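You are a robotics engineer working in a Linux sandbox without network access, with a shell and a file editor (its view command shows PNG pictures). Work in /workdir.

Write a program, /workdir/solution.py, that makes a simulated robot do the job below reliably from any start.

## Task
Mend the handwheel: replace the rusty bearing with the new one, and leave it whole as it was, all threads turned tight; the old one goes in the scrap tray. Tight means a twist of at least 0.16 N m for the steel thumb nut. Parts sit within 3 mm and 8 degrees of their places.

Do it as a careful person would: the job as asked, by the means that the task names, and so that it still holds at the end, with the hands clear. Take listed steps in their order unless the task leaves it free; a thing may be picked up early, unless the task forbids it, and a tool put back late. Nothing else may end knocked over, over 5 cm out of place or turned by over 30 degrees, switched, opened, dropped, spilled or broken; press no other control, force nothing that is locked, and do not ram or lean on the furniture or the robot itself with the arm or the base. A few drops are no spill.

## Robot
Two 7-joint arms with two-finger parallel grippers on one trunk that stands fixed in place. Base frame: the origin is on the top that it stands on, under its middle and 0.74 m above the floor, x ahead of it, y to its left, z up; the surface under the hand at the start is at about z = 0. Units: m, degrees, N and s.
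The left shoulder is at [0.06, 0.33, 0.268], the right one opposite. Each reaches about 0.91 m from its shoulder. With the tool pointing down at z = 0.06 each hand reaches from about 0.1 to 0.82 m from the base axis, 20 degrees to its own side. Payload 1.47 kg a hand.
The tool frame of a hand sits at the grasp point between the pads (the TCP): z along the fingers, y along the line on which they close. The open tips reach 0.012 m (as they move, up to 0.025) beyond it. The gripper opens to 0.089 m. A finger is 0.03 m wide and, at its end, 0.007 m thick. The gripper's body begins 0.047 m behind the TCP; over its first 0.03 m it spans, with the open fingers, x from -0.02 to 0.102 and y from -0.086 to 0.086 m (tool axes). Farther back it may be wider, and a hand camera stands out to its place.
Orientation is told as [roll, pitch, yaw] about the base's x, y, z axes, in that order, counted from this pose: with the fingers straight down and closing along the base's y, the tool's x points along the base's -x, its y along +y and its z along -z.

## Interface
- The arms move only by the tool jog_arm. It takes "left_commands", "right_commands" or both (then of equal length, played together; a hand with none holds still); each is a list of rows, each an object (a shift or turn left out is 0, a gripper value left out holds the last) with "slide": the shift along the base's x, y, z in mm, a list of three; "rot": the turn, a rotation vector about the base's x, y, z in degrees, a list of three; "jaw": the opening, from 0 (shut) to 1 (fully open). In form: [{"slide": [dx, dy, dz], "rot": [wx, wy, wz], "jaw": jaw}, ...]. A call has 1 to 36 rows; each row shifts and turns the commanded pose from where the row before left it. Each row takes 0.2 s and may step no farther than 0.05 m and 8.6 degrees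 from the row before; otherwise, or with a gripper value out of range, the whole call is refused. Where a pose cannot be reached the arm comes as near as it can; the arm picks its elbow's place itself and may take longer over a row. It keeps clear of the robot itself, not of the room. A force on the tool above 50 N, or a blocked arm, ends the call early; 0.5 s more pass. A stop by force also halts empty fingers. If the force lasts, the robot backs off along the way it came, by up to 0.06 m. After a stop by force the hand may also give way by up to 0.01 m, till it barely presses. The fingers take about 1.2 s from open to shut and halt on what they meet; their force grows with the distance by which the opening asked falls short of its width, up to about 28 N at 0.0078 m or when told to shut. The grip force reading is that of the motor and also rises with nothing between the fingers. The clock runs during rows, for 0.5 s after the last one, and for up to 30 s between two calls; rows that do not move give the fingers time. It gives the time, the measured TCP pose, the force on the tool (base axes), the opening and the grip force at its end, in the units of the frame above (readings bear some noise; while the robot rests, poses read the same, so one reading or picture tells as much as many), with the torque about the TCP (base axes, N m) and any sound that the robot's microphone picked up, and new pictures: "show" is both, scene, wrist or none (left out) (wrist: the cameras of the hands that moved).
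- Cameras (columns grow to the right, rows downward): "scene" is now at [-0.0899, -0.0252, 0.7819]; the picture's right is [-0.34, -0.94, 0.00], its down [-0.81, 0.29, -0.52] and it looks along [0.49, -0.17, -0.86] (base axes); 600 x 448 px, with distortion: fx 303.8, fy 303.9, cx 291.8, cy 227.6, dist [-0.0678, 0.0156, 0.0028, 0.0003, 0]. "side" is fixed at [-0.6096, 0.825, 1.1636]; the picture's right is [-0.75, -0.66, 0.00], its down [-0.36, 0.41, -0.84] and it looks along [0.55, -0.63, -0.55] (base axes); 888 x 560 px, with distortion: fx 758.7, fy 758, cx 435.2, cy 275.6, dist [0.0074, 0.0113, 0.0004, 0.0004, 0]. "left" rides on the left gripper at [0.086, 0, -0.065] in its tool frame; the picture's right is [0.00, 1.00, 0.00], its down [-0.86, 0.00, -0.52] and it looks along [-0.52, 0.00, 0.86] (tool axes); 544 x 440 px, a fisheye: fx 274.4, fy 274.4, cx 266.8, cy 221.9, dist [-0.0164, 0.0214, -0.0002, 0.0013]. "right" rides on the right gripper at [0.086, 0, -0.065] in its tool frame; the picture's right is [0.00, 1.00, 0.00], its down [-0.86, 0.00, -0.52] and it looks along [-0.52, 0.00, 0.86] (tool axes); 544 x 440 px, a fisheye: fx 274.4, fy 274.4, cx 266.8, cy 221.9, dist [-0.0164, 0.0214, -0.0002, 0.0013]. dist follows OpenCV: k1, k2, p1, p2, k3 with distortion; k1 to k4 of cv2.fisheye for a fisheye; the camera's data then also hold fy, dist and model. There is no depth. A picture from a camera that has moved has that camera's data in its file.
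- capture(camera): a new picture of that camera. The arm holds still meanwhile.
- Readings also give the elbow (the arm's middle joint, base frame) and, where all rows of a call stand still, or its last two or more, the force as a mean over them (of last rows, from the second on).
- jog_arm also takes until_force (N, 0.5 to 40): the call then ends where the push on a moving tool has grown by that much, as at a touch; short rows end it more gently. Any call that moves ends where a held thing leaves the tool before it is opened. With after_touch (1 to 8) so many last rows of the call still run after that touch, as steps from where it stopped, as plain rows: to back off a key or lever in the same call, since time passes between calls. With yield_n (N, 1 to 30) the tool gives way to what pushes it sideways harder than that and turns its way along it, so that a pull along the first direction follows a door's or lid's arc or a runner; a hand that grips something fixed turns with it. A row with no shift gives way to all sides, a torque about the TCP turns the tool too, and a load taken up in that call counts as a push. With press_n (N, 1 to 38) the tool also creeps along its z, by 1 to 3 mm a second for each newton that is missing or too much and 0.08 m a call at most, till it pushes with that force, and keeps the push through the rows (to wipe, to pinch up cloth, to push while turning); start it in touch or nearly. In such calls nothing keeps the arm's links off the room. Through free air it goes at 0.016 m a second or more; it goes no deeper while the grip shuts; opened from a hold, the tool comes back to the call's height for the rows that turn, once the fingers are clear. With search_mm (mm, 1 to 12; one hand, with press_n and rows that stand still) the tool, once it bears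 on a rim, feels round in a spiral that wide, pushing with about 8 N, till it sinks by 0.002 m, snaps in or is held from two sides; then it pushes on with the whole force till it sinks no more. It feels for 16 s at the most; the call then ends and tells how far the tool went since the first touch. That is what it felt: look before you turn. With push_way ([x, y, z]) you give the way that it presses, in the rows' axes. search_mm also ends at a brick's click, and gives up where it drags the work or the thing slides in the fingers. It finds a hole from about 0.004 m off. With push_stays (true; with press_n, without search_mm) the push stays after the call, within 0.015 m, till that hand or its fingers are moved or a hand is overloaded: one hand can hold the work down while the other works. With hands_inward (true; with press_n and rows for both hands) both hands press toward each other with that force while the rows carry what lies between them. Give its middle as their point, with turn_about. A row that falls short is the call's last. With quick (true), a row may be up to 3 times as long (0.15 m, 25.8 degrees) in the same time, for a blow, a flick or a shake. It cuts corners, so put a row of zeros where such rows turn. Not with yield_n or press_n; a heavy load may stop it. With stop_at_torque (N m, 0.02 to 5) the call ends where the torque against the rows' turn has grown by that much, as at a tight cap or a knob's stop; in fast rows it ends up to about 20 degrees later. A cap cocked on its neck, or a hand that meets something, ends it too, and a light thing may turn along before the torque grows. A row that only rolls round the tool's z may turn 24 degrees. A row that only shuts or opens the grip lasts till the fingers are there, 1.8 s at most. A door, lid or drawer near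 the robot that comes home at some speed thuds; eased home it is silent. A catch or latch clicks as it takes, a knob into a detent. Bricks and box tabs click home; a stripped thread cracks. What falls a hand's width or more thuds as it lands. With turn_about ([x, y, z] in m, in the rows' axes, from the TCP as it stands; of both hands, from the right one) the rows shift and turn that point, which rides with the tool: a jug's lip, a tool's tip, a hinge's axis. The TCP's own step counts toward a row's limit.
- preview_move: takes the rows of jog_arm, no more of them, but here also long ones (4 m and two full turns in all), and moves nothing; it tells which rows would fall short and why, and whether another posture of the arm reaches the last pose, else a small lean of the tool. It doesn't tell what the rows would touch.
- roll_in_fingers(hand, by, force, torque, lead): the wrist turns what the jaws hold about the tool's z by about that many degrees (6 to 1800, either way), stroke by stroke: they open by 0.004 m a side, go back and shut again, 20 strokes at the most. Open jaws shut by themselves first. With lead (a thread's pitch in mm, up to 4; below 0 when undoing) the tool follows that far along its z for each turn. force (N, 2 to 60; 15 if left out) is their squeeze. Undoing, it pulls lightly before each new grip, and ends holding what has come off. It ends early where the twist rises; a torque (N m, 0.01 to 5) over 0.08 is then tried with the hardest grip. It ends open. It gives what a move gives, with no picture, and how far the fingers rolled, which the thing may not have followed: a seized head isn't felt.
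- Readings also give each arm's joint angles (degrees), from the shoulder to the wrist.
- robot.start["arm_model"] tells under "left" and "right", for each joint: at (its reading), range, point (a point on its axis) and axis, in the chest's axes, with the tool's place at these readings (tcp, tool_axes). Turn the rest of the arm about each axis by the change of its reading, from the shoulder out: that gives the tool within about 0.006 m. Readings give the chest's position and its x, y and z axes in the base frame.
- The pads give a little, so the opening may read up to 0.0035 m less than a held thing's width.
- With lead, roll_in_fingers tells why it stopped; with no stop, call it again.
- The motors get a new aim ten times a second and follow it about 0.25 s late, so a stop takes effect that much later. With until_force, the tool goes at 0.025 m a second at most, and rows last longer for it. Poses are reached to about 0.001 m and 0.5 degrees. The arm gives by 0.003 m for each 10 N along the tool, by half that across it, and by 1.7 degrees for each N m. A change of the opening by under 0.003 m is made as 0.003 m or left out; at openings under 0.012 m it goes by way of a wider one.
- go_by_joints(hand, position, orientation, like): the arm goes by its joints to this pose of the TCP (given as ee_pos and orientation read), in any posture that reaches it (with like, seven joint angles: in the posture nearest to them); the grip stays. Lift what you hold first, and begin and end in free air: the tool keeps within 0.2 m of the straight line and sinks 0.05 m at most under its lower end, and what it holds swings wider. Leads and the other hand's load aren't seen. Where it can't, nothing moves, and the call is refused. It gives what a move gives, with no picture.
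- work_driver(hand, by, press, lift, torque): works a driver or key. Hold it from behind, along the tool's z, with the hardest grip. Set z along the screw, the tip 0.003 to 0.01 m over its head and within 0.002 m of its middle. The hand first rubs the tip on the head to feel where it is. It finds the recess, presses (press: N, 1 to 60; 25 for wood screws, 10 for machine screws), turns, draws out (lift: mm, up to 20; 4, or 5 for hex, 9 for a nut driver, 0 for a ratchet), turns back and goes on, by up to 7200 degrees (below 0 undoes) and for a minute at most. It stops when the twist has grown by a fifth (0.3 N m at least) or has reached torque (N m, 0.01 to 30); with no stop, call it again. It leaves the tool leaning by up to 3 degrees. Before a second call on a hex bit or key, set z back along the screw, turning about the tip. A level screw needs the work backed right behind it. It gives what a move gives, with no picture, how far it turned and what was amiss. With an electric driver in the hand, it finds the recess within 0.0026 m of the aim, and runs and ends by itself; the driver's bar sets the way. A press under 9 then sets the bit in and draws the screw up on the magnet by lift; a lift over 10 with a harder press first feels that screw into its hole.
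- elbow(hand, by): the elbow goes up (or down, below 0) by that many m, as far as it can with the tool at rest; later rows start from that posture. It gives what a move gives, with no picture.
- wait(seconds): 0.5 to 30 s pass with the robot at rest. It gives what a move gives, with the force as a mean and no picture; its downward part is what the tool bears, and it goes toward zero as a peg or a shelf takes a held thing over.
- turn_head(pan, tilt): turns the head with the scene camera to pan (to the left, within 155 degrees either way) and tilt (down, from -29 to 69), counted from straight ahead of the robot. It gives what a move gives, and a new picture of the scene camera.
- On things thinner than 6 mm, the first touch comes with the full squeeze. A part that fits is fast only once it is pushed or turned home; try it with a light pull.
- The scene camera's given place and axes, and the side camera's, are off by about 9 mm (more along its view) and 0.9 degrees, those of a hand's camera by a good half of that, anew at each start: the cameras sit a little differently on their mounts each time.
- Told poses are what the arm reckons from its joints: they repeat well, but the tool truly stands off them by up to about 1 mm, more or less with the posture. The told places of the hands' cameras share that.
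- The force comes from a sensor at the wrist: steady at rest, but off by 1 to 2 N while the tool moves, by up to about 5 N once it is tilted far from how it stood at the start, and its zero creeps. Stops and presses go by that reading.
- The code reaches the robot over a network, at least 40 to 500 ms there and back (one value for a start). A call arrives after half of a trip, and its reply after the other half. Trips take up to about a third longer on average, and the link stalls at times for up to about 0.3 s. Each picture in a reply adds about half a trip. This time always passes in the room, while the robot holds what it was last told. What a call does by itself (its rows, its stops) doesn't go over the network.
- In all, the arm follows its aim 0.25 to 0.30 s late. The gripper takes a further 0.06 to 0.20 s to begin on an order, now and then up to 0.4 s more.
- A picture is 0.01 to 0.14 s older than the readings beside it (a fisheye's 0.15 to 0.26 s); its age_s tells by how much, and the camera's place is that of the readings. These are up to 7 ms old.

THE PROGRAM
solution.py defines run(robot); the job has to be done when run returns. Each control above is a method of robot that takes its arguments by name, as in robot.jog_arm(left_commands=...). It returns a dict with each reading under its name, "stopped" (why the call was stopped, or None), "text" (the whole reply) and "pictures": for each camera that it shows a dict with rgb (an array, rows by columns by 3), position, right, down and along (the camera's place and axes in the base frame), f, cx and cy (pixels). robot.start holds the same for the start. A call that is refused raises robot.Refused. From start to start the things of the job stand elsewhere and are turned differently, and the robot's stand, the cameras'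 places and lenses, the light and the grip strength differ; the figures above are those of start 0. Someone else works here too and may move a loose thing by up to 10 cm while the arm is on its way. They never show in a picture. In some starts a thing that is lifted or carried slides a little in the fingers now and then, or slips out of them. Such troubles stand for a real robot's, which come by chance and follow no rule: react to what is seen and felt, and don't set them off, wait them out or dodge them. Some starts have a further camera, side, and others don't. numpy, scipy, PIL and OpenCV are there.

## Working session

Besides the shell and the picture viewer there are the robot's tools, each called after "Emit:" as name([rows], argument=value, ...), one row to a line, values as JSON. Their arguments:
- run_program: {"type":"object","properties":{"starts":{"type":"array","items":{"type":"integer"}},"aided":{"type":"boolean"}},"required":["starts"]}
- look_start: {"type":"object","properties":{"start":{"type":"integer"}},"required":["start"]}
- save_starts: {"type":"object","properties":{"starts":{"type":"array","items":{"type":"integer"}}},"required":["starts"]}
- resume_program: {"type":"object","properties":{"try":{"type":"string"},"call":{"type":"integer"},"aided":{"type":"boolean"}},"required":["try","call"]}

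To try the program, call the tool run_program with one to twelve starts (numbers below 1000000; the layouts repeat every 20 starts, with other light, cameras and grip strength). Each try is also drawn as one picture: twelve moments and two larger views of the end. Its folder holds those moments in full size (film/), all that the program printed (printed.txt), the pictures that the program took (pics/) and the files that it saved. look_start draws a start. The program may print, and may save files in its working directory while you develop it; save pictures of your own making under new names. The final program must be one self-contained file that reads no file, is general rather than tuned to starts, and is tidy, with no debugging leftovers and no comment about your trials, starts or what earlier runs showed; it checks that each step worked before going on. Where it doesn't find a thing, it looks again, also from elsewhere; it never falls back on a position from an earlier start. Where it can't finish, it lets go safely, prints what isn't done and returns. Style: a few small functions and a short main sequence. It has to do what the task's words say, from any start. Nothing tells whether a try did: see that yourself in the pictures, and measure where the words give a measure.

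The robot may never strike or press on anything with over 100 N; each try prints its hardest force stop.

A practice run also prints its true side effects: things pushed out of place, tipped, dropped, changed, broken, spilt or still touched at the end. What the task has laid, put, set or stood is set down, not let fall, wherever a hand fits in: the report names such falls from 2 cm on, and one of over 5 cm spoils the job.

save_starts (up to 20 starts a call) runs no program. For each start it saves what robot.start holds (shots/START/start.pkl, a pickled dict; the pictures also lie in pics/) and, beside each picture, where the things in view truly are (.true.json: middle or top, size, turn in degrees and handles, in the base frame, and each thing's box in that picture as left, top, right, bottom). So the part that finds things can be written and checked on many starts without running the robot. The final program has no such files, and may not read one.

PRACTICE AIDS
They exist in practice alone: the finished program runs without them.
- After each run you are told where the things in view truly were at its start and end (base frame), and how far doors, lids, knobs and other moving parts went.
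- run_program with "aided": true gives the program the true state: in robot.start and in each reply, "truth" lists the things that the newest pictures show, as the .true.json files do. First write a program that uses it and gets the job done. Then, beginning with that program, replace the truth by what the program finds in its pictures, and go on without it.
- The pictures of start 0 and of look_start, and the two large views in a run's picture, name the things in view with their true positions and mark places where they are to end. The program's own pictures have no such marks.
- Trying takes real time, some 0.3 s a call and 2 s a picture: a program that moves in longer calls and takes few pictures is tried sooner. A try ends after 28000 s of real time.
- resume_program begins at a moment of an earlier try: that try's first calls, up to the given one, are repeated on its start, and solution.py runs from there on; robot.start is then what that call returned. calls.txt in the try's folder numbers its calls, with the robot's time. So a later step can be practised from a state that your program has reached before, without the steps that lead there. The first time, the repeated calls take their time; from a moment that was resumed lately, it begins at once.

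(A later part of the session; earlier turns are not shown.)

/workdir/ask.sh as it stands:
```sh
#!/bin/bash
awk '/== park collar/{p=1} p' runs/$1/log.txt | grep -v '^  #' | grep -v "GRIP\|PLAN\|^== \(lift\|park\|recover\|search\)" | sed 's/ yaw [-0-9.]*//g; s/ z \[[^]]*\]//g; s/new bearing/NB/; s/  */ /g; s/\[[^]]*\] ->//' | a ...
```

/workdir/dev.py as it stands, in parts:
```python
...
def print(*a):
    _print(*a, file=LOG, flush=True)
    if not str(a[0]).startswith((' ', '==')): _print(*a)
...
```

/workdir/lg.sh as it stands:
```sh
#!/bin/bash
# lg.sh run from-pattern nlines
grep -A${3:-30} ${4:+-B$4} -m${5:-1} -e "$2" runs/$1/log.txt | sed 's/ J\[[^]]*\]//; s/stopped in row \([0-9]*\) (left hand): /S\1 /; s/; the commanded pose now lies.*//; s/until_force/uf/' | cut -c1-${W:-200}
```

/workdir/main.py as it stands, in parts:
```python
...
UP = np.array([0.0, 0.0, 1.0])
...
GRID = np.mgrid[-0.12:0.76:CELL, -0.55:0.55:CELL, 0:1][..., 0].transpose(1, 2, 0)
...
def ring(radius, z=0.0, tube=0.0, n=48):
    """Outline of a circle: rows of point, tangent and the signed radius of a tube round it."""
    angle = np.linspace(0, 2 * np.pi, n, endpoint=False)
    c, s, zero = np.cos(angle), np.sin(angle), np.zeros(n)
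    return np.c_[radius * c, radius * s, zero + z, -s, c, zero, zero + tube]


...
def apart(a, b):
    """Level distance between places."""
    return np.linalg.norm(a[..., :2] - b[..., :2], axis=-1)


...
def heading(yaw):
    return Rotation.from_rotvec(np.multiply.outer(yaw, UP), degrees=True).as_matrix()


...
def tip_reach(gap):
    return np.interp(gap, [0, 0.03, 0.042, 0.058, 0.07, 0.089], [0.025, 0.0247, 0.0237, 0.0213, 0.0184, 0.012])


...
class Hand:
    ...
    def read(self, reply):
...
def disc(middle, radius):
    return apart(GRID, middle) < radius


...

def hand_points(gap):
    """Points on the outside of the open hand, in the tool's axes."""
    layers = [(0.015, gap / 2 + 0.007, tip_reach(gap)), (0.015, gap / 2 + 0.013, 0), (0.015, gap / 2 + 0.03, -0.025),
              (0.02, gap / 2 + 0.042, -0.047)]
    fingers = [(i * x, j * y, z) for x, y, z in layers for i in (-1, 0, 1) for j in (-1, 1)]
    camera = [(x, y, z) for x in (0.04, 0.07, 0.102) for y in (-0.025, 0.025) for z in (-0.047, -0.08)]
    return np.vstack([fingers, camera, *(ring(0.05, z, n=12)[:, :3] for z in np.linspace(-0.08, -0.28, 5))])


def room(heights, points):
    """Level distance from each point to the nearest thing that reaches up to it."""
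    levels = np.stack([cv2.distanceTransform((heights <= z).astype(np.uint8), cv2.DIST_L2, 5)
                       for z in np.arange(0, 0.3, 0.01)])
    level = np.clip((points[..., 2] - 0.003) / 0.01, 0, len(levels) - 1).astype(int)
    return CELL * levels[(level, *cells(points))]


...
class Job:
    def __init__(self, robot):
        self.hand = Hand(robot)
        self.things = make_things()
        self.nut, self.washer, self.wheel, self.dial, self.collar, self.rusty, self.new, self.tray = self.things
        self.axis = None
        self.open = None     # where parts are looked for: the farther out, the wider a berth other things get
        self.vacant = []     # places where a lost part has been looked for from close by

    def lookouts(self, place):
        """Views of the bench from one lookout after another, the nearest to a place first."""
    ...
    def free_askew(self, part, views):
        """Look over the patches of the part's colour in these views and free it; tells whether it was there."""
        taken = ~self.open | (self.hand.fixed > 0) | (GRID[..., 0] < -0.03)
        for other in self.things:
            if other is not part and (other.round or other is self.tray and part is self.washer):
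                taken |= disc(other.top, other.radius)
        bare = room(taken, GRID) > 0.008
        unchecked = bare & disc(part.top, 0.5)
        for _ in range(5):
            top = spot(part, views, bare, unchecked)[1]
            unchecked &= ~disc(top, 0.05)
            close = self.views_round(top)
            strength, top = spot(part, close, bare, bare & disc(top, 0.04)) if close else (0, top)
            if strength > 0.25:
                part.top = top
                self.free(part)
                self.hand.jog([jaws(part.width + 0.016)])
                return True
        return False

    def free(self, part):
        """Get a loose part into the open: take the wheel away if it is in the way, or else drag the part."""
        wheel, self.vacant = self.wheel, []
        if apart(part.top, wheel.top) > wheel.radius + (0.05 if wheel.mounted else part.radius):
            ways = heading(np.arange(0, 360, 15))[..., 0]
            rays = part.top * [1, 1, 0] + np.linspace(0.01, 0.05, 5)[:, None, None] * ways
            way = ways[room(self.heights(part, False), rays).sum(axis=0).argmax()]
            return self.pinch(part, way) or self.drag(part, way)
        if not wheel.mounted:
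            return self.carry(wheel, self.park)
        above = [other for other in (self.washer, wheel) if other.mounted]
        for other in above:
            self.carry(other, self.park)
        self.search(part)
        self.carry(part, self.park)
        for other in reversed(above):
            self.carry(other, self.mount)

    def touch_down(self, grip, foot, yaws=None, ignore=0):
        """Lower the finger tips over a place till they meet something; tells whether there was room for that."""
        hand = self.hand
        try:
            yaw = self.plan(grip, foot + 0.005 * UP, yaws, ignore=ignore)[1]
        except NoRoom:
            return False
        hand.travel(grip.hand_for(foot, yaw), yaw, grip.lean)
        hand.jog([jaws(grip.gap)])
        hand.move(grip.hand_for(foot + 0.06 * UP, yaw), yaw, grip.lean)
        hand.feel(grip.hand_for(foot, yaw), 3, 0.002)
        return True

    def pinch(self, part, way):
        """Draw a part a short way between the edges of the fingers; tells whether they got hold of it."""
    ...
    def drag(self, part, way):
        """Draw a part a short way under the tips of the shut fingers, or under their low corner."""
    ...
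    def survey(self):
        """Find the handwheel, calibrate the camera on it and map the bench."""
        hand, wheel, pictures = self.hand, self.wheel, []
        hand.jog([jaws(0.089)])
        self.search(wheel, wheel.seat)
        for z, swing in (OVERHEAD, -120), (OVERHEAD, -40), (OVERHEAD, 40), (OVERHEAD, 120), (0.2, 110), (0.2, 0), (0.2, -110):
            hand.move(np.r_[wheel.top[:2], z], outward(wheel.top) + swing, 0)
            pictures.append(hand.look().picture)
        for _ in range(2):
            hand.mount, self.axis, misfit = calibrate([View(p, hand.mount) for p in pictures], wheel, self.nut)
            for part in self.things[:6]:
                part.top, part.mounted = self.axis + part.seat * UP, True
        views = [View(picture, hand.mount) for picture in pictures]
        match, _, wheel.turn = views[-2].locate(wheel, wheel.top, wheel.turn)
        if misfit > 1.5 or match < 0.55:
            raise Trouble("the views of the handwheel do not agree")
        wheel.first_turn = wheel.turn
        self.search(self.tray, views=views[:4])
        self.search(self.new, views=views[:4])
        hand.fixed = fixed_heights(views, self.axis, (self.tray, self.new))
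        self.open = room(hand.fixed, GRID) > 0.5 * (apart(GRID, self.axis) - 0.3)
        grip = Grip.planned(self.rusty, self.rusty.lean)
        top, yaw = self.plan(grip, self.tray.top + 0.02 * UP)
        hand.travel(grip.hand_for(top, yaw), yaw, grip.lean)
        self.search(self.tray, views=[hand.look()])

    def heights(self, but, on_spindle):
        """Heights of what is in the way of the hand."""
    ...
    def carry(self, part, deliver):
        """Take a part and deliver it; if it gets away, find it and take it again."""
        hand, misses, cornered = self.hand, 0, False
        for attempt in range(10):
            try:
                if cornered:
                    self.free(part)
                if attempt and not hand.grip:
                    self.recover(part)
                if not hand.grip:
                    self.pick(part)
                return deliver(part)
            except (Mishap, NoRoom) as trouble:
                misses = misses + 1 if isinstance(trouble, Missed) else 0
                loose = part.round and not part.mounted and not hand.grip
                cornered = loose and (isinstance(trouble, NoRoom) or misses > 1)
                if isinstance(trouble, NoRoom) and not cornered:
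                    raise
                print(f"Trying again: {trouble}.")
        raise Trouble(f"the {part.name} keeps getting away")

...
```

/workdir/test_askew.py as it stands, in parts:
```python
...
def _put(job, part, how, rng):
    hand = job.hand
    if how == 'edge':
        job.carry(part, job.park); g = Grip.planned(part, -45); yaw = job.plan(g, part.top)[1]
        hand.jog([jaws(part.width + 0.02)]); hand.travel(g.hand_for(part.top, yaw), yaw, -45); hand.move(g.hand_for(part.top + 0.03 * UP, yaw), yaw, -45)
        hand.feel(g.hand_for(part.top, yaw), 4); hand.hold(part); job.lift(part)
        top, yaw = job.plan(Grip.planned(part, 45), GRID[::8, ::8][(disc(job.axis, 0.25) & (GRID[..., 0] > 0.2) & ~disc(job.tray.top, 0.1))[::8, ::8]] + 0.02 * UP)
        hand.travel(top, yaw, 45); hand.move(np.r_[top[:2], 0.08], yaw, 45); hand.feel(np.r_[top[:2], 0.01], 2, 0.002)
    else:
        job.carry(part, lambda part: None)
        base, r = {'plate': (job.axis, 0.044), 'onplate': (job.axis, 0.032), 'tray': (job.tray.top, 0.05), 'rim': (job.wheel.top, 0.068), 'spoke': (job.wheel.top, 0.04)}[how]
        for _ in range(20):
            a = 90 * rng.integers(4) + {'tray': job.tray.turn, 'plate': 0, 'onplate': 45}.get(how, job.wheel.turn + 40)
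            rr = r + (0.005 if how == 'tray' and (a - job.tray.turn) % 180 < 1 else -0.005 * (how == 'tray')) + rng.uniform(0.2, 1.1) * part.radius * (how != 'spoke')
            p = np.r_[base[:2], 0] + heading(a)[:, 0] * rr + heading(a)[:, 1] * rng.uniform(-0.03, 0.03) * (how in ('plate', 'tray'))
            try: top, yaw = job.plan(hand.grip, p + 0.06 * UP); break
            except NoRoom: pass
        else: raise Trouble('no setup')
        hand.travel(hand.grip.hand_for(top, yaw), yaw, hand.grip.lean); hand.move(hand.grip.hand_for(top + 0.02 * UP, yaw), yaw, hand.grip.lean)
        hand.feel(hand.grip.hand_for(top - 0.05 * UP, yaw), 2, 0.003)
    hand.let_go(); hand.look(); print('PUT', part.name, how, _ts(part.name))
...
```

```bash
cd /workdir && for r in 35 41 49 62; do echo $r; tac runs/035_start$r/log.txt | sed '/^PUT/q' | tac | grep "SPOT\|^==\|Trying\|FAILED" | sed 's/ yaw [-0-9.]*//g; s/ z \[[^]]*\]//g' | cut -c1-150 | uniq | head -30; done
```

```text
35
Trying again: TEST.
== recover nut
== search nut
 SPOT nut 0.58 [0.3675 0.13   0.021 ] TRUE [0.367, 0.13, 0.015] tilt 90
 SPOT nut 0.5 [0.3675 0.13   0.029 ] TRUE [0.367, 0.13, 0.015] tilt 90
== free nut
== pinch nut 
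== drag nut 
 SPOT nut 0.57 [0.35   0.1325 0.021 ] TRUE [0.348, 0.134, 0.016] tilt 90
 SPOT nut 0.48 [0.35  0.135 0.021] TRUE [0.348, 0.134, 0.016] tilt 90
== free nut
== pinch nut 
== reach nut 
== search nut
 SPOT nut 0.57 [0.3875 0.105  0.021 ] TRUE [0.387, 0.104, 0.016] tilt 90
 SPOT nut 0.47 [0.39   0.1025 0.029 ] TRUE [0.387, 0.104, 0.016] tilt 90
== free nut
== pinch nut 
== drag nut 
 SPOT nut 0.56 [0.3275 0.125  0.021 ] TRUE [0.327, 0.124, 0.016] tilt 90
 SPOT nut 0.48 [0.33  0.125 0.021] TRUE [0.327, 0.124, 0.016] tilt 90
== free nut
== pinch nut 
== drag nut 
 SPOT nut 0.57 [0.3675 0.11   0.021 ] TRUE [0.367, 0.11, 0.016] tilt 90
 SPOT nut 0.48 [0.3675 0.11   0.029 ] TRUE [0.367, 0.11, 0.016] tilt 90
== free nut
== pinch nut 
 SPOT nut 0.57 [0.3525 0.1425 0.021 ] TRUE [0.352, 0.144, 0.016] tilt 90
 SPOT nut 0.49 [0.3525 0.145  0.029 ] TRUE [0.352, 0.144, 0.016] tilt 90
41
Trying again: TEST.
== recover nut
== search nut
== reach nut 
== search nut
== reach nut 
== search nut
 SPOT nut 0.13 [ 0.205 -0.015  0.037] TRUE [0.344, 0.099, 0.015] tilt 90
 SPOT nut 0.0 [ 0.1775 -0.0425  0.021 ] TRUE [0.344, 0.099, 0.015] tilt 90
 SPOT nut 0.12 [ 0.065  -0.5075  0.037 ] TRUE [0.344, 0.099, 0.015] tilt 90
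 SPOT nut 0.12 [ 0.275 -0.025  0.013] TRUE [0.344, 0.099, 0.015] tilt 90
 SPOT nut 0.01 [ 0.2775 -0.0275  0.029 ] TRUE [0.344, 0.099, 0.015] tilt 90
 SPOT nut 0.12 [ 0.2075 -0.3125  0.005 ] TRUE [0.344, 0.099, 0.015] tilt 90
 SPOT nut 0.05 [ 0.245 -0.3    0.005] TRUE [0.344, 0.099, 0.015] tilt 90
 SPOT nut 0.09 [0.005 0.055 0.021] TRUE [0.344, 0.099, 0.015] tilt 90
FAILED the nut is nowhere to be seen TRUE [0.344, 0.099, 0.015] tilt 90
49
Trying again: TEST.
== recover washer
== search washer
 SPOT washer 0.11 [ 0.4175 -0.04    0.013 ] TRUE [0.404, -0.037, 0.014] tilt 106
 SPOT washer 0.04 [ 0.4175 -0.04    0.013 ] TRUE [0.404, -0.037, 0.014] tilt 106
 SPOT washer 0.06 [ 0.3525 -0.155   0.005 ] TRUE [0.404, -0.037, 0.014] tilt 106
 SPOT washer 0.0 [ 0.3825 -0.165   0.005 ] TRUE [0.404, -0.037, 0.014] tilt 106
 SPOT washer 0.06 [0.4725 0.395  0.021 ] TRUE [0.404, -0.037, 0.014] tilt 106
 SPOT washer 0.03 [0.4875 0.3725 0.013 ] TRUE [0.404, -0.037, 0.014] tilt 106
 SPOT washer 0.06 [0.375  0.3525 0.021 ] TRUE [0.404, -0.037, 0.014] tilt 106
 SPOT washer 0.03 [0.3525 0.3725 0.013 ] TRUE [0.404, -0.037, 0.014] tilt 106
 SPOT washer 0.06 [0.425 0.42  0.021] TRUE [0.404, -0.037, 0.014] tilt 106
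 SPOT washer 0.03 [0.425 0.42  0.013] TRUE [0.404, -0.037, 0.014] tilt 106
FAILED the washer is nowhere to be seen TRUE [0.404, -0.037, 0.014] tilt 106
62
Trying again: TEST.
== recover washer
== search washer
== reach washer 
Trying again: the hand finds no room round the washer.
== free washer
== pinch washer 
== drag washer 
== recover washer
== search washer
 SPOT washer 0.15 [0.32   0.0125 0.021 ] TRUE [0.32, 0.03, 0.031] tilt 90
 SPOT washer 0.04 [0.325 0.015 0.029] TRUE [0.32, 0.03, 0.031] tilt 90
 SPOT washer 0.09 [ 0.5025 -0.065   0.013 ] TRUE [0.32, 0.03, 0.031] tilt 90
 SPOT washer 0.01 [ 0.5    -0.0625  0.013 ] TRUE [0.32, 0.03, 0.031] tilt 90
 SPOT washer 0.05 [0.325 0.34  0.021] TRUE [0.32, 0.03, 0.031] tilt 90
 SPOT washer 0.03 [0.3175 0.34   0.005 ] TRUE [0.32, 0.03, 0.031] tilt 90
 SPOT washer 0.05 [0.37   0.2175 0.013 ] TRUE [0.32, 0.03, 0.031] tilt 90
 SPOT washer 0.03 [0.3675 0.215  0.021 ] TRUE [0.32, 0.03, 0.031] tilt 90
 SPOT washer 0.05 [0.315  0.2875 0.021 ] TRUE [0.32, 0.03, 0.031] tilt 90
 SPOT washer 0.04 [0.33   0.2575 0.029 ] TRUE [0.32, 0.03, 0.031] tilt 90
FAILED the washer is nowhere to be seen TRUE [0.32, 0.03, 0.031] tilt 90
```

```bash
cd /workdir && tac runs/035_start41/log.txt | sed '/^PUT/q' | tac | grep "LOCATE\|^==" | sed 's/ yaw [-0-9.]*//g; s/ z \[[^]]*\]//g; s/TRUE.*//' | cut -c1-150 | head -32; W=170 ./lg.sh 035_start62 "== free washer" 22 8
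```

```text
== recover nut
== search nut
 LOCATE nut #343 [0.35   0.1025 0.0175] -> [0.3421 0.099  0.0175] -54.3 m0.51 
 LOCATE nut #346 [0.345  0.1025 0.0175] -> [0.3393 0.0966 0.0175] -54.3 m0.48 
 LOCATE nut #349 [0.35   0.1    0.0175] -> [0.3441 0.099  0.0175] -54.3 m0.36 
 LOCATE nut #352 [0.3525 0.1    0.0175] -> [0.3489 0.0994 0.0175] -54.3 m0.63 
 LOCATE nut #355 [0.355  0.1    0.0175] -> [0.3528 0.0983 0.0175] -54.3 m0.74 
== reach nut 
 LOCATE nut #361 [0.3528 0.0983 0.0175] -> [0.3487 0.1012 0.0175] -54.3 m0.51 
== search nut
 LOCATE nut #361 [0.345  0.1025 0.0175] -> [0.3375 0.0975 0.0175] -54.3 m0.47 
 LOCATE nut #365 [0.35   0.1025 0.0175] -> [0.3412 0.0995 0.0175] -54.3 m0.44 
 LOCATE nut #368 [0.3475 0.1    0.0175] -> [0.3513 0.096  0.0175] -54.3 m0.47 
 LOCATE nut #371 [0.35   0.1    0.0175] -> [0.3441 0.0986 0.0175] -54.3 m0.40 
 LOCATE nut #374 [0.355  0.1025 0.0175] -> [0.3486 0.0991 0.0175] -54.3 m0.63 
 LOCATE nut #377 [0.355  0.1    0.0175] -> [0.3542 0.099  0.0175] -54.3 m0.79 
 LOCATE nut #382 [0.3542 0.099  0.0175] -> [0.3489 0.0998 0.0175] -54.3 m0.44 
== search nut
 LOCATE nut #382 [ 0.0975 -0.1575  0.0175] -> [ 0.0943 -0.1547  0.0175] -54.3 m0.49 
 LOCATE nut #386 [-0.12   -0.0825  0.0175] -> [-0.1183 -0.0791  0.0175] -54.3 m0.70 
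== reach nut 
 LOCATE nut #400 [-0.1183 -0.0791  0.0175] -> [-0.1147 -0.0768  0.0175] -54.3 m-0.19 
== search nut
 LOCATE nut #400 [ 0.175  -0.0675  0.0175] -> [ 0.1787 -0.0625  0.0175] -54.3 m0.39 
 LOCATE nut #404 [-0.12   -0.1075  0.0175] -> [-0.1252 -0.115   0.0175] -54.3 m0.43 
 LOCATE nut #407 [-0.12   -0.175   0.0175] -> [-0.1197 -0.1638  0.0175] -54.3 m0.76 
 LOCATE nut #421 [-0.1197 -0.1638  0.0175] -> [-0.1126 -0.1669  0.0175] -54.3 m-0.09 
== search nut
 LOCATE nut #421 [-0.115  -0.125   0.0175] -> [-0.1221 -0.1249  0.0175] -54.3 m0.20 
 LOCATE nut #430 [-0.12   -0.15    0.0175] -> [-0.1119 -0.1538  0.0175] -54.3 m-0.00 
 LOCATE nut #433 [-0.12   -0.1675  0.0175] -> [-0.1208 -0.1616  0.0175] -54.3 m0.74 
 LOCATE nut #443 [-0.1208 -0.1616  0.0175] -> [-0.1229 -0.1585  0.0175] -54.3 m0.15 
  #173 288s jog1  jaw0.046 p[0.4196, 0.4009, 0.3101] o[-0.4, 24.7, 101.0] F[0.0, 0.5, -0.1] M[-0.07, 0.01, 0.0] g0.0455 
== reach washer 
  #174 289s jog1  jaw0.046 p[0.4196, 0.4009, 0.3101] o[-0.4, 24.7, 101.0] F[0.0, 0.5, -0.1] M[-0.07, 0.01, 0.0] g0.0455 
== reach washer 
  #175 290s jog1  jaw0.046 p[0.4196, 0.4009, 0.3101] o[-0.4, 24.7, 101.0] F[-0.1, 0.5, -0.1] M[-0.06, -0.01, 0.01] g0.0455 
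== reach washer 
  #176 290s jog1  jaw0.046 p[0.4196, 0.4009, 0.3101] o[-0.4, 24.7, 101.0] F[0.0, 0.5, 0.0] M[-0.06, 0.01, 0.0] g0.0455 
Trying again: the hand finds no room round the washer.
== free washer
== pinch washer 
 PLAN washer [0.3133 0.0121 0.007 ] yaw 105 swing -24 0.3s
  #179 293s jog5  p[0.4198, 0.4012, 0.2101] o[0.0, 24.9, 101.0] F[0.0, 0.8, 0.1] M[-0.1, 0.02, 0.0] g0.0455 
  #180 296s jog15  p[0.3135, 0.0113, 0.2103] o[-0.1, 0.0, 105.2] F[0.1, 0.7, -0.1] M[-0.12, 0.02, 0.01] g0.0455 
  #181 297s jog1  jaw0.046 p[0.3132, 0.0113, 0.2102] o[-0.1, 0.0, 105.2] F[0.0, 0.7, -0.1] M[-0.12, 0.01, 0.01] g0.0455 
  #182 299s jog6  p[0.3123, 0.0126, 0.0848] o[0.0, 0.0, 105.2] F[0.0, 0.3, -0.1] M[-0.05, 0.0, 0.01] g0.0455 
  #183 305s jog30 uf=3 p[0.3139, 0.0125, 0.0394] o[0.0, 0.0, 105.2] F[0.4, 0.7, 0.6] M[-0.06, 0.0, -0.01] g0.0458 S25 TOUCH
  #184 306s jog1  jaw0.000 p[0.3239, 0.0093, 0.0496] o[-1.6, 0.8, 104.9] F[12.7, 0.9, 13.6] M[0.16, -0.45, -0.21] g0.0115 
  #185 309s jog1  jaw0.046 p[0.3244, 0.0085, 0.0517] o[-1.8, 0.9, 104.8] F[0.2, 0.6, -0.4] M[-0.09, 0.03, 0.0] g0.0458 
  #186 311s jog7  p[0.3131, 0.0124, 0.1976] o[1.9, 0.3, 104.8] F[0.0, 0.6, -0.2] M[-0.1, 0.01, 0.01] g0.0458 
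  #187 312s jog2  p[0.3251, 0.0087, 0.2099] o[0.2, 0.6, 105.2] F[-0.2, 0.6, -0.1] M[-0.1, -0.02, 0.01] g0.0458 
== drag washer 
 PLAN washer [0.3133 0.0246 0.005 ] yaw 235 swing 105 0.6s
  #190 318s jog19  p[0.308, 0.0192, 0.2104] o[0.0, 44.9, -125.3] F[0.1, 0.3, -0.2] M[-0.04, -0.02, -0.01] g0.0458 
  #191 319s elb0 by=0.2 p[0.3085, 0.0199, 0.2107] o[0.0, 44.9, -125.3] F[0.1, 0.7, -0.2] M[-0.08, -0.02, -0.03] g0.0458 left hand out of reach, approached as far as the a
  #192 321s jog1  jaw0.000 p[0.3084, 0.0199, 0.2105] o[0.0, 44.9, -125.3] F[0.0, 0.6, -0.2] M[-0.07, -0.03, -0.03] g0.0000 
  #193 323s jog6  p[0.3092, 0.0181, 0.088] o[-0.3, 45.3, -125.7] F[0.0, 0.1, -0.1] M[-0.01, -0.02, 0.0] g0.0000 
  #194 326s jog30 uf=3 p[0.3091, 0.0182, 0.067] o[-0.3, 45.2, -125.8] F[-0.1, 0.0, -0.1] M[-0.01, -0.03, -0.01] g0.0000 S12 TOUCH
  #195 333s jog30 press_n=4 p[0.3096, -0.0268, 0.0281] o[-0.3, 45.2, -125.7] F[0.0, 0.2, 0.0] M[-0.05, -0.01, -0.01] g0.0000 
  #196 335s jog8  p[0.3092, -0.0263, 0.21] o[-0.1, 44.9, -125.8] F[0.0, 0.3, -0.4] M[-0.01, -0.04, -0.01] g0.0000 
== recover washer
  #197 337s jog1  jaw0.046 p[0.3092, -0.0264, 0.2098] o[-0.1, 45.0, -125.8] F[0.0, 0.2, -0.2] M[-0.01, -0.03, -0.02] g0.0458 
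```

```bash
cd /workdir && cat > p36.py <<'EOF'
s=open('main.py').read()
def rep(a,b):
    global s
    assert s.count(a)==1,(s.count(a),a)
    s=s.replace(a,b)
a=s.index("def hand_points(gap):"); b=s.index("def room(heights, points):")
s=s[:a]+'''def hand_points(gap):
    """Points on the outside of the open hand, in the tool's axes; the spindle does not fit between them."""
    fingers = [(x, side * (gap / 2 + y), z) for y, z in ((0.007, tip_reach(gap)), (0.013, 0), (0.03, -0.025))
               for x in (-0.015, 0, 0.015) for side in (-1, 1)]
    palm = product((-0.02, -0.007, 0.007, 0.02), np.linspace(-1, 1, 9) * (gap / 2 + 0.042), [-0.047])
    camera = product(np.linspace(0.036, 0.102, 5), np.linspace(-0.025, 0.025, 4), (-0.047, -0.08))
    wrist = (ring(0.05, z, n=18)[:, :3] for z in np.linspace(-0.08, -0.28, 9))
    return np.vstack([fingers, *palm, *camera, ring(0.035, -0.07, n=14)[:, :3], *wrist])


'''+s[b:]
rep('''        self.open = room(hand.fixed, GRID) > 0.5 * (apart(GRID, self.axis) - 0.3)
''','''        self.open = (room(hand.fixed, GRID) > 0.5 * (apart(GRID, self.axis) - 0.3)) & (GRID[..., 0] > -0.04)
''')
rep("taken = ~self.open | (self.hand.fixed > 0) | (GRID[..., 0] < -0.03)","taken = ~self.open | (self.hand.fixed > 0)")
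rep("unchecked = bare & disc(part.top, 0.5)","unchecked = bare & disc(self.axis, 0.55)")
rep('''            ways = heading(np.arange(0, 360, 15))[..., 0]
            rays = part.top * [1, 1, 0] + np.linspace(0.01, 0.05, 5)[:, None, None] * ways
            way = ways[room(self.heights(part, False), rays).sum(axis=0).argmax()]
            return self.pinch(part, way) or self.drag(part, way)
''','''            return self.draw_out(part)
''')
rep('''    def touch_down(self, grip''','''    def draw_out(self, part):
        """Move a part toward the most room, and across the last way, since one on its edge tips only sideways."""
        ways = heading(np.arange(0, 360, 15))[..., 0]
        rays = part.top * [1, 1, 0] + np.linspace(0, 0.05, 6)[:, None, None] * ways
        free = np.minimum(room(self.heights(part, False), rays), 0.04)
        self.way = ways[np.argmax(free.sum(axis=0) - 0.03 * abs(ways @ self.way))]
        if not (free[0, 0] < part.radius + 0.01 and self.pinch(part, self.way)):
            self.drag(part, self.way)

    def touch_down(self, grip''')
rep('''        self.vacant = []     # places where a lost part has been looked for from close by
''','''        self.vacant = []     # places where a lost part has been looked for from close by
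        self.way = UP        # in which a part was last drawn over the table
''')
rep("for attempt in range(10):","for attempt in range(15):")
open('main.py','w').write(s)
EOF
python3 p36.py && python3 -c "
import main; print(main.hand_points(0.04).shape)" && sed -i "s/^HOWS = .*/HOWS = ['plate', 'plate', 'plate', 'edge', 'tray', 'edge']/; s/'plate': (job.axis, 0.044)/'plate': (job.axis, 0.048)/" test_askew.py && cat main.py dev.py test_askew.py > solution.py
```

```text
(270, 3)
```

Emit:
run_program(starts=[35,62,41,43,47,49], aided=true)

```text
start 35: the program ran to its end; ended at 751 s after 547 calls; force stops 0; side effects: none; picture: runs/036_start35/film.png
truly, at the start (base frame, m): new bearing middle [0.339, 0.042, 0.007], turned 160.0 degrees; graduated dial middle [0.232, 0.12, 0.086], turned -90.0 degrees; red handwheel middle [0.232, 0.12, 0.13], turned -90.0 degrees; brass washer middle [0.232, 0.12, 0.125], turned -90.0 degrees; steel thumb nut middle [0.232, 0.12, 0.136], turned -90.0 degrees; rusty bearing middle [0.232, 0.12, 0.057], turned -90.0 degrees; scrap tray top [0.22, -0.091, 0.004], turned -24.0 degrees; handwheel leaflet middle [0.538, 0.019, 0.133], turned -79.0 degrees; scrap tray middle [0.22, -0.091, 0.012], turned 156.0 degrees
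truly, at the end (base frame, m): new bearing middle [0.339, 0.042, 0.007], turned 160.0 degrees; black collar middle [0.279, -0.009, 0.006], turned -49.0 degrees; graduated dial middle [0.14, 0.011, 0.01], turned -56.0 degrees; red handwheel middle [0.319, 0.27, 0.034], turned 92.0 degrees; brass washer middle [0.177, -0.039, 0.015], turned -129.0 degrees; steel thumb nut middle [0.4, 0.35, 0.009], turned -101.0 degrees; rusty bearing middle [0.232, 0.12, 0.057], turned -90.0 degrees; scrap tray top [0.22, -0.091, 0.004], turned -24.0 degrees; short spacer middle [0.282, 0.495, 0.012], turned -90.0 degrees; brass gear middle [0.192, 0.51, 0.012], turned -90.0 degrees; steel gear middle [0.277, 0.585, 0.012], turned -90.0 degrees; cream gear middle [0.387, 0.6, 0.009], turned -90.0 degrees; black gear middle [0.187, 0.595, 0.021], turned -90.0 degrees; handwheel leaflet middle [0.538, 0.019, 0.133], turned -79.0 degrees
PUT collar edge TRUE [0.367, 0.13, 0.015] yaw -22.0 tilt 90 z [-0.004, 0.033]
Trying again: TEST.
FETCHED 
PUT collar plate TRUE [0.206, 0.245, 0.006] yaw -57.0 tilt 0 z [0.0, 0.012]
Trying again: TEST.
Trying again: the collar had to be moved first.
FETCHED TRUE [0.279, -0.009, 0.006] yaw -49.0 tilt 0 z [0.0, 0.012]
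PUT washer tray TRUE [0.177, -0.039, 0.015] yaw -129.0 tilt 76 z [-0.007, 0.036]
Trying again: TEST.
FAILED the washer is nowhere to be seen TRUE [0.177, -0.039, 0.015] yaw -129.0 tilt 76 z [-0.007, 0.036]

start 62: the program ran to its end; ended at 1013 s after 670 calls; force stops 0; side effects: none; picture: runs/036_start62/film.png
truly, at the start (base frame, m): new bearing middle [0.364, -0.016, 0.007], turned 108.0 degrees; graduated dial middle [0.282, 0.07, 0.086], turned -90.0 degrees; red handwheel middle [0.282, 0.07, 0.13], turned -90.0 degrees; brass washer middle [0.282, 0.07, 0.125], turned -90.0 degrees; steel thumb nut middle [0.282, 0.07, 0.136], turned -90.0 degrees; rusty bearing middle [0.282, 0.07, 0.057], turned -90.0 degrees; scrap tray top [0.452, -0.12, 0.004], turned 90.0 degrees; handwheel leaflet middle [0.548, 0.182, 0.133], turned -89.0 degrees; scrap tray middle [0.452, -0.12, 0.012], turned -90.0 degrees; short spacer middle [0.332, 0.445, 0.012], turned -90.0 degrees; brass gear middle [0.242, 0.46, 0.012], turned -90.0 degrees
truly, at the end (base frame, m): new bearing middle [0.194, -0.134, 0.007], turned 167.0 degrees; graduated dial middle [0.282, 0.07, 0.086], turned -90.0 degrees; red handwheel middle [0.32, 0.269, 0.034], turned -178.0 degrees; brass washer middle [0.2, -0.031, 0.003], turned -62.0 degrees; steel thumb nut middle [0.28, -0.11, 0.009], turned -169.0 degrees; rusty bearing middle [0.282, 0.07, 0.057], turned -90.0 degrees; scrap tray top [0.452, -0.12, 0.004], turned 90.0 degrees; scrap tray middle [0.452, -0.12, 0.012], turned -90.0 degrees; handwheel leaflet middle [0.548, 0.182, 0.133], turned -89.0 degrees
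PUT new bearing edge TRUE [0.2, -0.154, 0.02] yaw 108.0 tilt 90 z [-0.005, 0.046]
Trying again: TEST.
FETCHED TRUE [0.219, -0.151, 0.007] yaw 136.0 tilt 180 z [0.0, 0.014]
PUT washer edge TRUE [0.197, -0.08, 0.015] yaw -67.0 tilt 90 z [-0.007, 0.036]
Trying again: TEST.
FETCHED TRUE [0.181, -0.051, 0.003] yaw -32.0 tilt 0 z [0.0, 0.005]
PUT new bearing edge TRUE [0.2, -0.157, 0.02] yaw -72.0 tilt 90 z [-0.005, 0.046]
Trying again: TEST.
FETCHED TRUE [0.198, -0.13, 0.007] yaw -129.0 tilt 0 z [0.0, 0.014]
Trying again: the new bearing slipped out of the fingers.
PUT new bearing plate TRUE [0.219, 0.067, 0.015] yaw -33.0 tilt 155 z [-0.004, 0.034]
Trying again: TEST.
FETCHED TRUE [0.194, -0.134, 0.007] yaw 167.0 tilt 180 z [0.0, 0.014]
PUT washer plate TRUE [0.343, 0.1, 0.003] yaw 60.0 tilt 0 z [0.0, 0.005]
Trying again: TEST.
FETCHED TRUE [0.2, -0.031, 0.003] yaw -62.0 tilt 0 z [0.0, 0.005]

start 41: the program ran to its end; ended at 1155 s after 775 calls; force stops 0; side effects: none; picture: runs/036_start41/film.png
truly, at the start (base frame, m): new bearing middle [0.222, -0.288, 0.007], turned -160.0 degrees; graduated dial middle [0.232, -0.08, 0.086], turned -90.0 degrees; red handwheel middle [0.232, -0.08, 0.13], turned -90.0 degrees; brass washer middle [0.232, -0.08, 0.125], turned -90.0 degrees; steel thumb nut middle [0.232, -0.08, 0.136], turned -90.0 degrees; rusty bearing middle [0.232, -0.08, 0.057], turned -90.0 degrees; scrap tray top [0.402, -0.27, 0.004], turned 90.0 degrees; handwheel leaflet middle [0.583, -0.143, 0.133], turned -93.0 degrees; scrap tray middle [0.402, -0.27, 0.012], turned -90.0 degrees
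truly, at the end (base frame, m): new bearing middle [0.222, -0.288, 0.007], turned -160.0 degrees; black collar middle [0.302, 0.188, 0.015], turned 131.0 degrees; graduated dial middle [0.3, -0.191, 0.01], turned -88.0 degrees; red handwheel middle [0.38, -0.03, 0.034], turned 43.0 degrees; brass washer middle [0.38, -0.149, 0.003], turned -153.0 degrees; steel thumb nut middle [0.353, 0.07, 0.009], turned 89.0 degrees; rusty bearing middle [0.232, -0.08, 0.057], turned -90.0 degrees; scrap tray top [0.402, -0.27, 0.004], turned 90.0 degrees; short spacer middle [0.282, 0.295, 0.012], turned -90.0 degrees; brass gear middle [0.192, 0.31, 0.012], turned -90.0 degrees; steel gear middle [0.277, 0.385, 0.012], turned -90.0 degrees; black gear middle [0.187, 0.395, 0.021], turned -90.0 degrees; cream gear middle [0.387, 0.4, 0.009], turned -90.0 degrees; black knurled nut middle [0.407, 0.52, 0.009], turned 90.0 degrees; handwheel leaflet middle [0.583, -0.143, 0.133], turned -93.0 degrees
PUT nut edge TRUE [0.302, 0.12, 0.016] yaw 128.0 tilt 90 z [-0.002, 0.035]
Trying again: TEST.
Trying again: the nut lay upside down.
FETCHED TRUE [0.342, 0.111, 0.009] yaw 158.0 tilt 0 z [0.0, 0.017]
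setup failed edge nut the nut slipped out of the fingers
Trying again: the collar slipped out of the fingers.
PUT collar edge TRUE [0.219, 0.101, 0.015] yaw 130.0 tilt 90 z [-0.001, 0.031]
Trying again: TEST.
FAILED the collar is nowhere to be seen TRUE [0.301, 0.146, 0.015] yaw 130.0 tilt 90 z [-0.004, 0.033]

start 43: the program ran to its end; ended at 1175 s after 695 calls; force stops 1, the hardest at 50 N; side effects: hw scrap was pushed out of place; picture: runs/036_start43/film.png
truly, at the start (base frame, m): new bearing middle [0.267, 0.02, 0.007], turned -111.0 degrees; graduated dial middle [0.232, 0.12, 0.086], turned -90.0 degrees; red handwheel middle [0.232, 0.12, 0.13], turned -90.0 degrees; brass washer middle [0.232, 0.12, 0.125], turned -90.0 degrees; steel thumb nut middle [0.232, 0.12, 0.136], turned -90.0 degrees; rusty bearing middle [0.232, 0.12, 0.057], turned -90.0 degrees; scrap tray top [0.171, -0.125, 0.004], turned -2.0 degrees; handwheel leaflet middle [0.473, 0.061, 0.133], turned -95.0 degrees; scrap tray middle [0.171, -0.125, 0.012], turned 178.0 degrees
truly, at the end (base frame, m): new bearing middle [0.301, 0.011, 0.007], turned -98.0 degrees; graduated dial middle [0.232, 0.12, 0.086], turned -90.0 degrees; red handwheel middle [0.301, -0.17, 0.034], turned 53.0 degrees; brass washer middle [0.139, 0.011, 0.003], turned 175.0 degrees; steel thumb nut middle [0.343, 0.347, 0.009], turned -124.0 degrees; scrap tray top [0.256, 0.279, 0.004], turned -111.0 degrees; handwheel leaflet middle [0.473, 0.061, 0.133], turned -95.0 degrees; scrap tray middle [0.256, 0.279, 0.012], turned 69.0 degrees
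Trying again: the nut slipped out of the fingers.
Trying again: the fingers missed the nut.
Trying again: the nut lay upside down.
PUT washer plate TRUE [0.205, 0.057, 0.01] yaw 99.0 tilt 35 z [-0.002, 0.022]
Trying again: TEST.
Trying again: the hand finds no room round the washer.
FETCHED TRUE [0.14, 0.01, 0.003] yaw 174.0 tilt 0 z [0.0, 0.005]
PUT new bearing plate TRUE [0.206, 0.048, 0.011] yaw -88.0 tilt 11 z [-0.001, 0.022]
Trying again: TEST.
FETCHED TRUE [0.301, 0.011, 0.007] yaw -98.0 tilt 0 z [0.0, 0.014]
PUT nut plate TRUE [0.291, 0.103, 0.012] yaw -70.0 tilt 32 z [-0.007, 0.031]
Trying again: TEST.
Trying again: the hand finds no room round the nut.
Trying again: the hand finds no room round the nut.
Trying again: the hand finds no room round the nut.
Trying again: the hand finds no room round the nut.
Trying again: the hand finds no room round the nut.
Trying again: the nut slipped out of the fingers.
Trying again: the nut lay upside down.
Trying again: the nut slipped out of the fingers.
FAILED the nut is nowhere to be seen TRUE [0.343, 0.347, 0.009] yaw -124.0 tilt 0 z [0.0, 0.017]

start 47: the program ran to its end; ended at 562 s after 369 calls; force stops 0; side effects: none; picture: runs/036_start47/film.png
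truly, at the start (base frame, m): new bearing middle [0.218, -0.161, 0.007], turned -73.0 degrees; graduated dial middle [0.232, 0.12, 0.086], turned -90.0 degrees; red handwheel middle [0.232, 0.12, 0.13], turned -90.0 degrees; brass washer middle [0.232, 0.12, 0.125], turned -90.0 degrees; steel thumb nut middle [0.232, 0.12, 0.136], turned -90.0 degrees; rusty bearing middle [0.232, 0.12, 0.057], turned -90.0 degrees; scrap tray top [0.402, -0.07, 0.004], turned 90.0 degrees; handwheel leaflet middle [0.524, 0.23, 0.133], turned -102.0 degrees; scrap tray middle [0.402, -0.07, 0.012], turned -90.0 degrees
truly, at the end (base frame, m): new bearing middle [0.457, -0.051, 0.021], turned -82.0 degrees; graduated dial middle [0.232, 0.12, 0.086], turned -90.0 degrees; red handwheel middle [0.32, 0.351, 0.034], turned 125.0 degrees; brass washer middle [0.28, -0.068, 0.003], turned -99.0 degrees; steel thumb nut middle [0.2, -0.049, 0.009], turned -177.0 degrees; rusty bearing middle [0.232, 0.12, 0.057], turned -90.0 degrees; scrap tray top [0.402, -0.07, 0.004], turned 90.0 degrees; scrap tray middle [0.402, -0.07, 0.012], turned -90.0 degrees; handwheel leaflet middle [0.524, 0.23, 0.133], turned -102.0 degrees
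Trying again: the wheel slipped out of the fingers.
PUT new bearing edge TRUE [0.318, 0.021, 0.02] yaw -68.0 tilt 90 z [-0.005, 0.046]
Trying again: TEST.
FETCHED TRUE [0.12, -0.089, 0.007] yaw 27.0 tilt 0 z [0.0, 0.014]
PUT new bearing tray TRUE [0.457, -0.051, 0.021] yaw -82.0 tilt 59 z [-0.005, 0.046]
Trying again: TEST.
FAILED the new bearing lies out of the fingers' reach TRUE [0.457, -0.051, 0.021] yaw -82.0 tilt 59 z [-0.005, 0.046]

start 49: the program ran to its end; ended at 1872 s after 1067 calls; force stops 0; side effects: none; picture: runs/036_start49/film.png
truly, at the start (base frame, m): new bearing middle [0.227, -0.042, 0.007], turned 33.0 degrees; graduated dial middle [0.282, 0.07, 0.086], turned -90.0 degrees; red handwheel middle [0.282, 0.07, 0.13], turned -90.0 degrees; brass washer middle [0.282, 0.07, 0.125], turned -90.0 degrees; steel thumb nut middle [0.282, 0.07, 0.136], turned -90.0 degrees; rusty bearing middle [0.282, 0.07, 0.057], turned -90.0 degrees; scrap tray top [0.353, -0.079, 0.004], turned -118.0 degrees; handwheel leaflet middle [0.567, -0.003, 0.133], turned -87.0 degrees; scrap tray middle [0.353, -0.079, 0.012], turned 62.0 degrees; short spacer middle [0.332, 0.445, 0.012], turned -90.0 degrees
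truly, at the end (base frame, m): 
PUT new bearing edge TRUE [0.244, 0.218, 0.02] yaw 138.0 tilt 90 z [-0.009, 0.05]
Trying again: TEST.
FETCHED 
PUT washer plate 
Trying again: TEST.
Trying again: the hand finds no room round the washer.
FETCHED 
PUT nut edge 
Trying again: TEST.
Trying again: the nut lay upside down.
FETCHED 
PUT nut edge 
Trying again: TEST.
Trying again: the fingers missed the nut.
FETCHED 
PUT collar plate 
Trying again: TEST.
FETCHED
```

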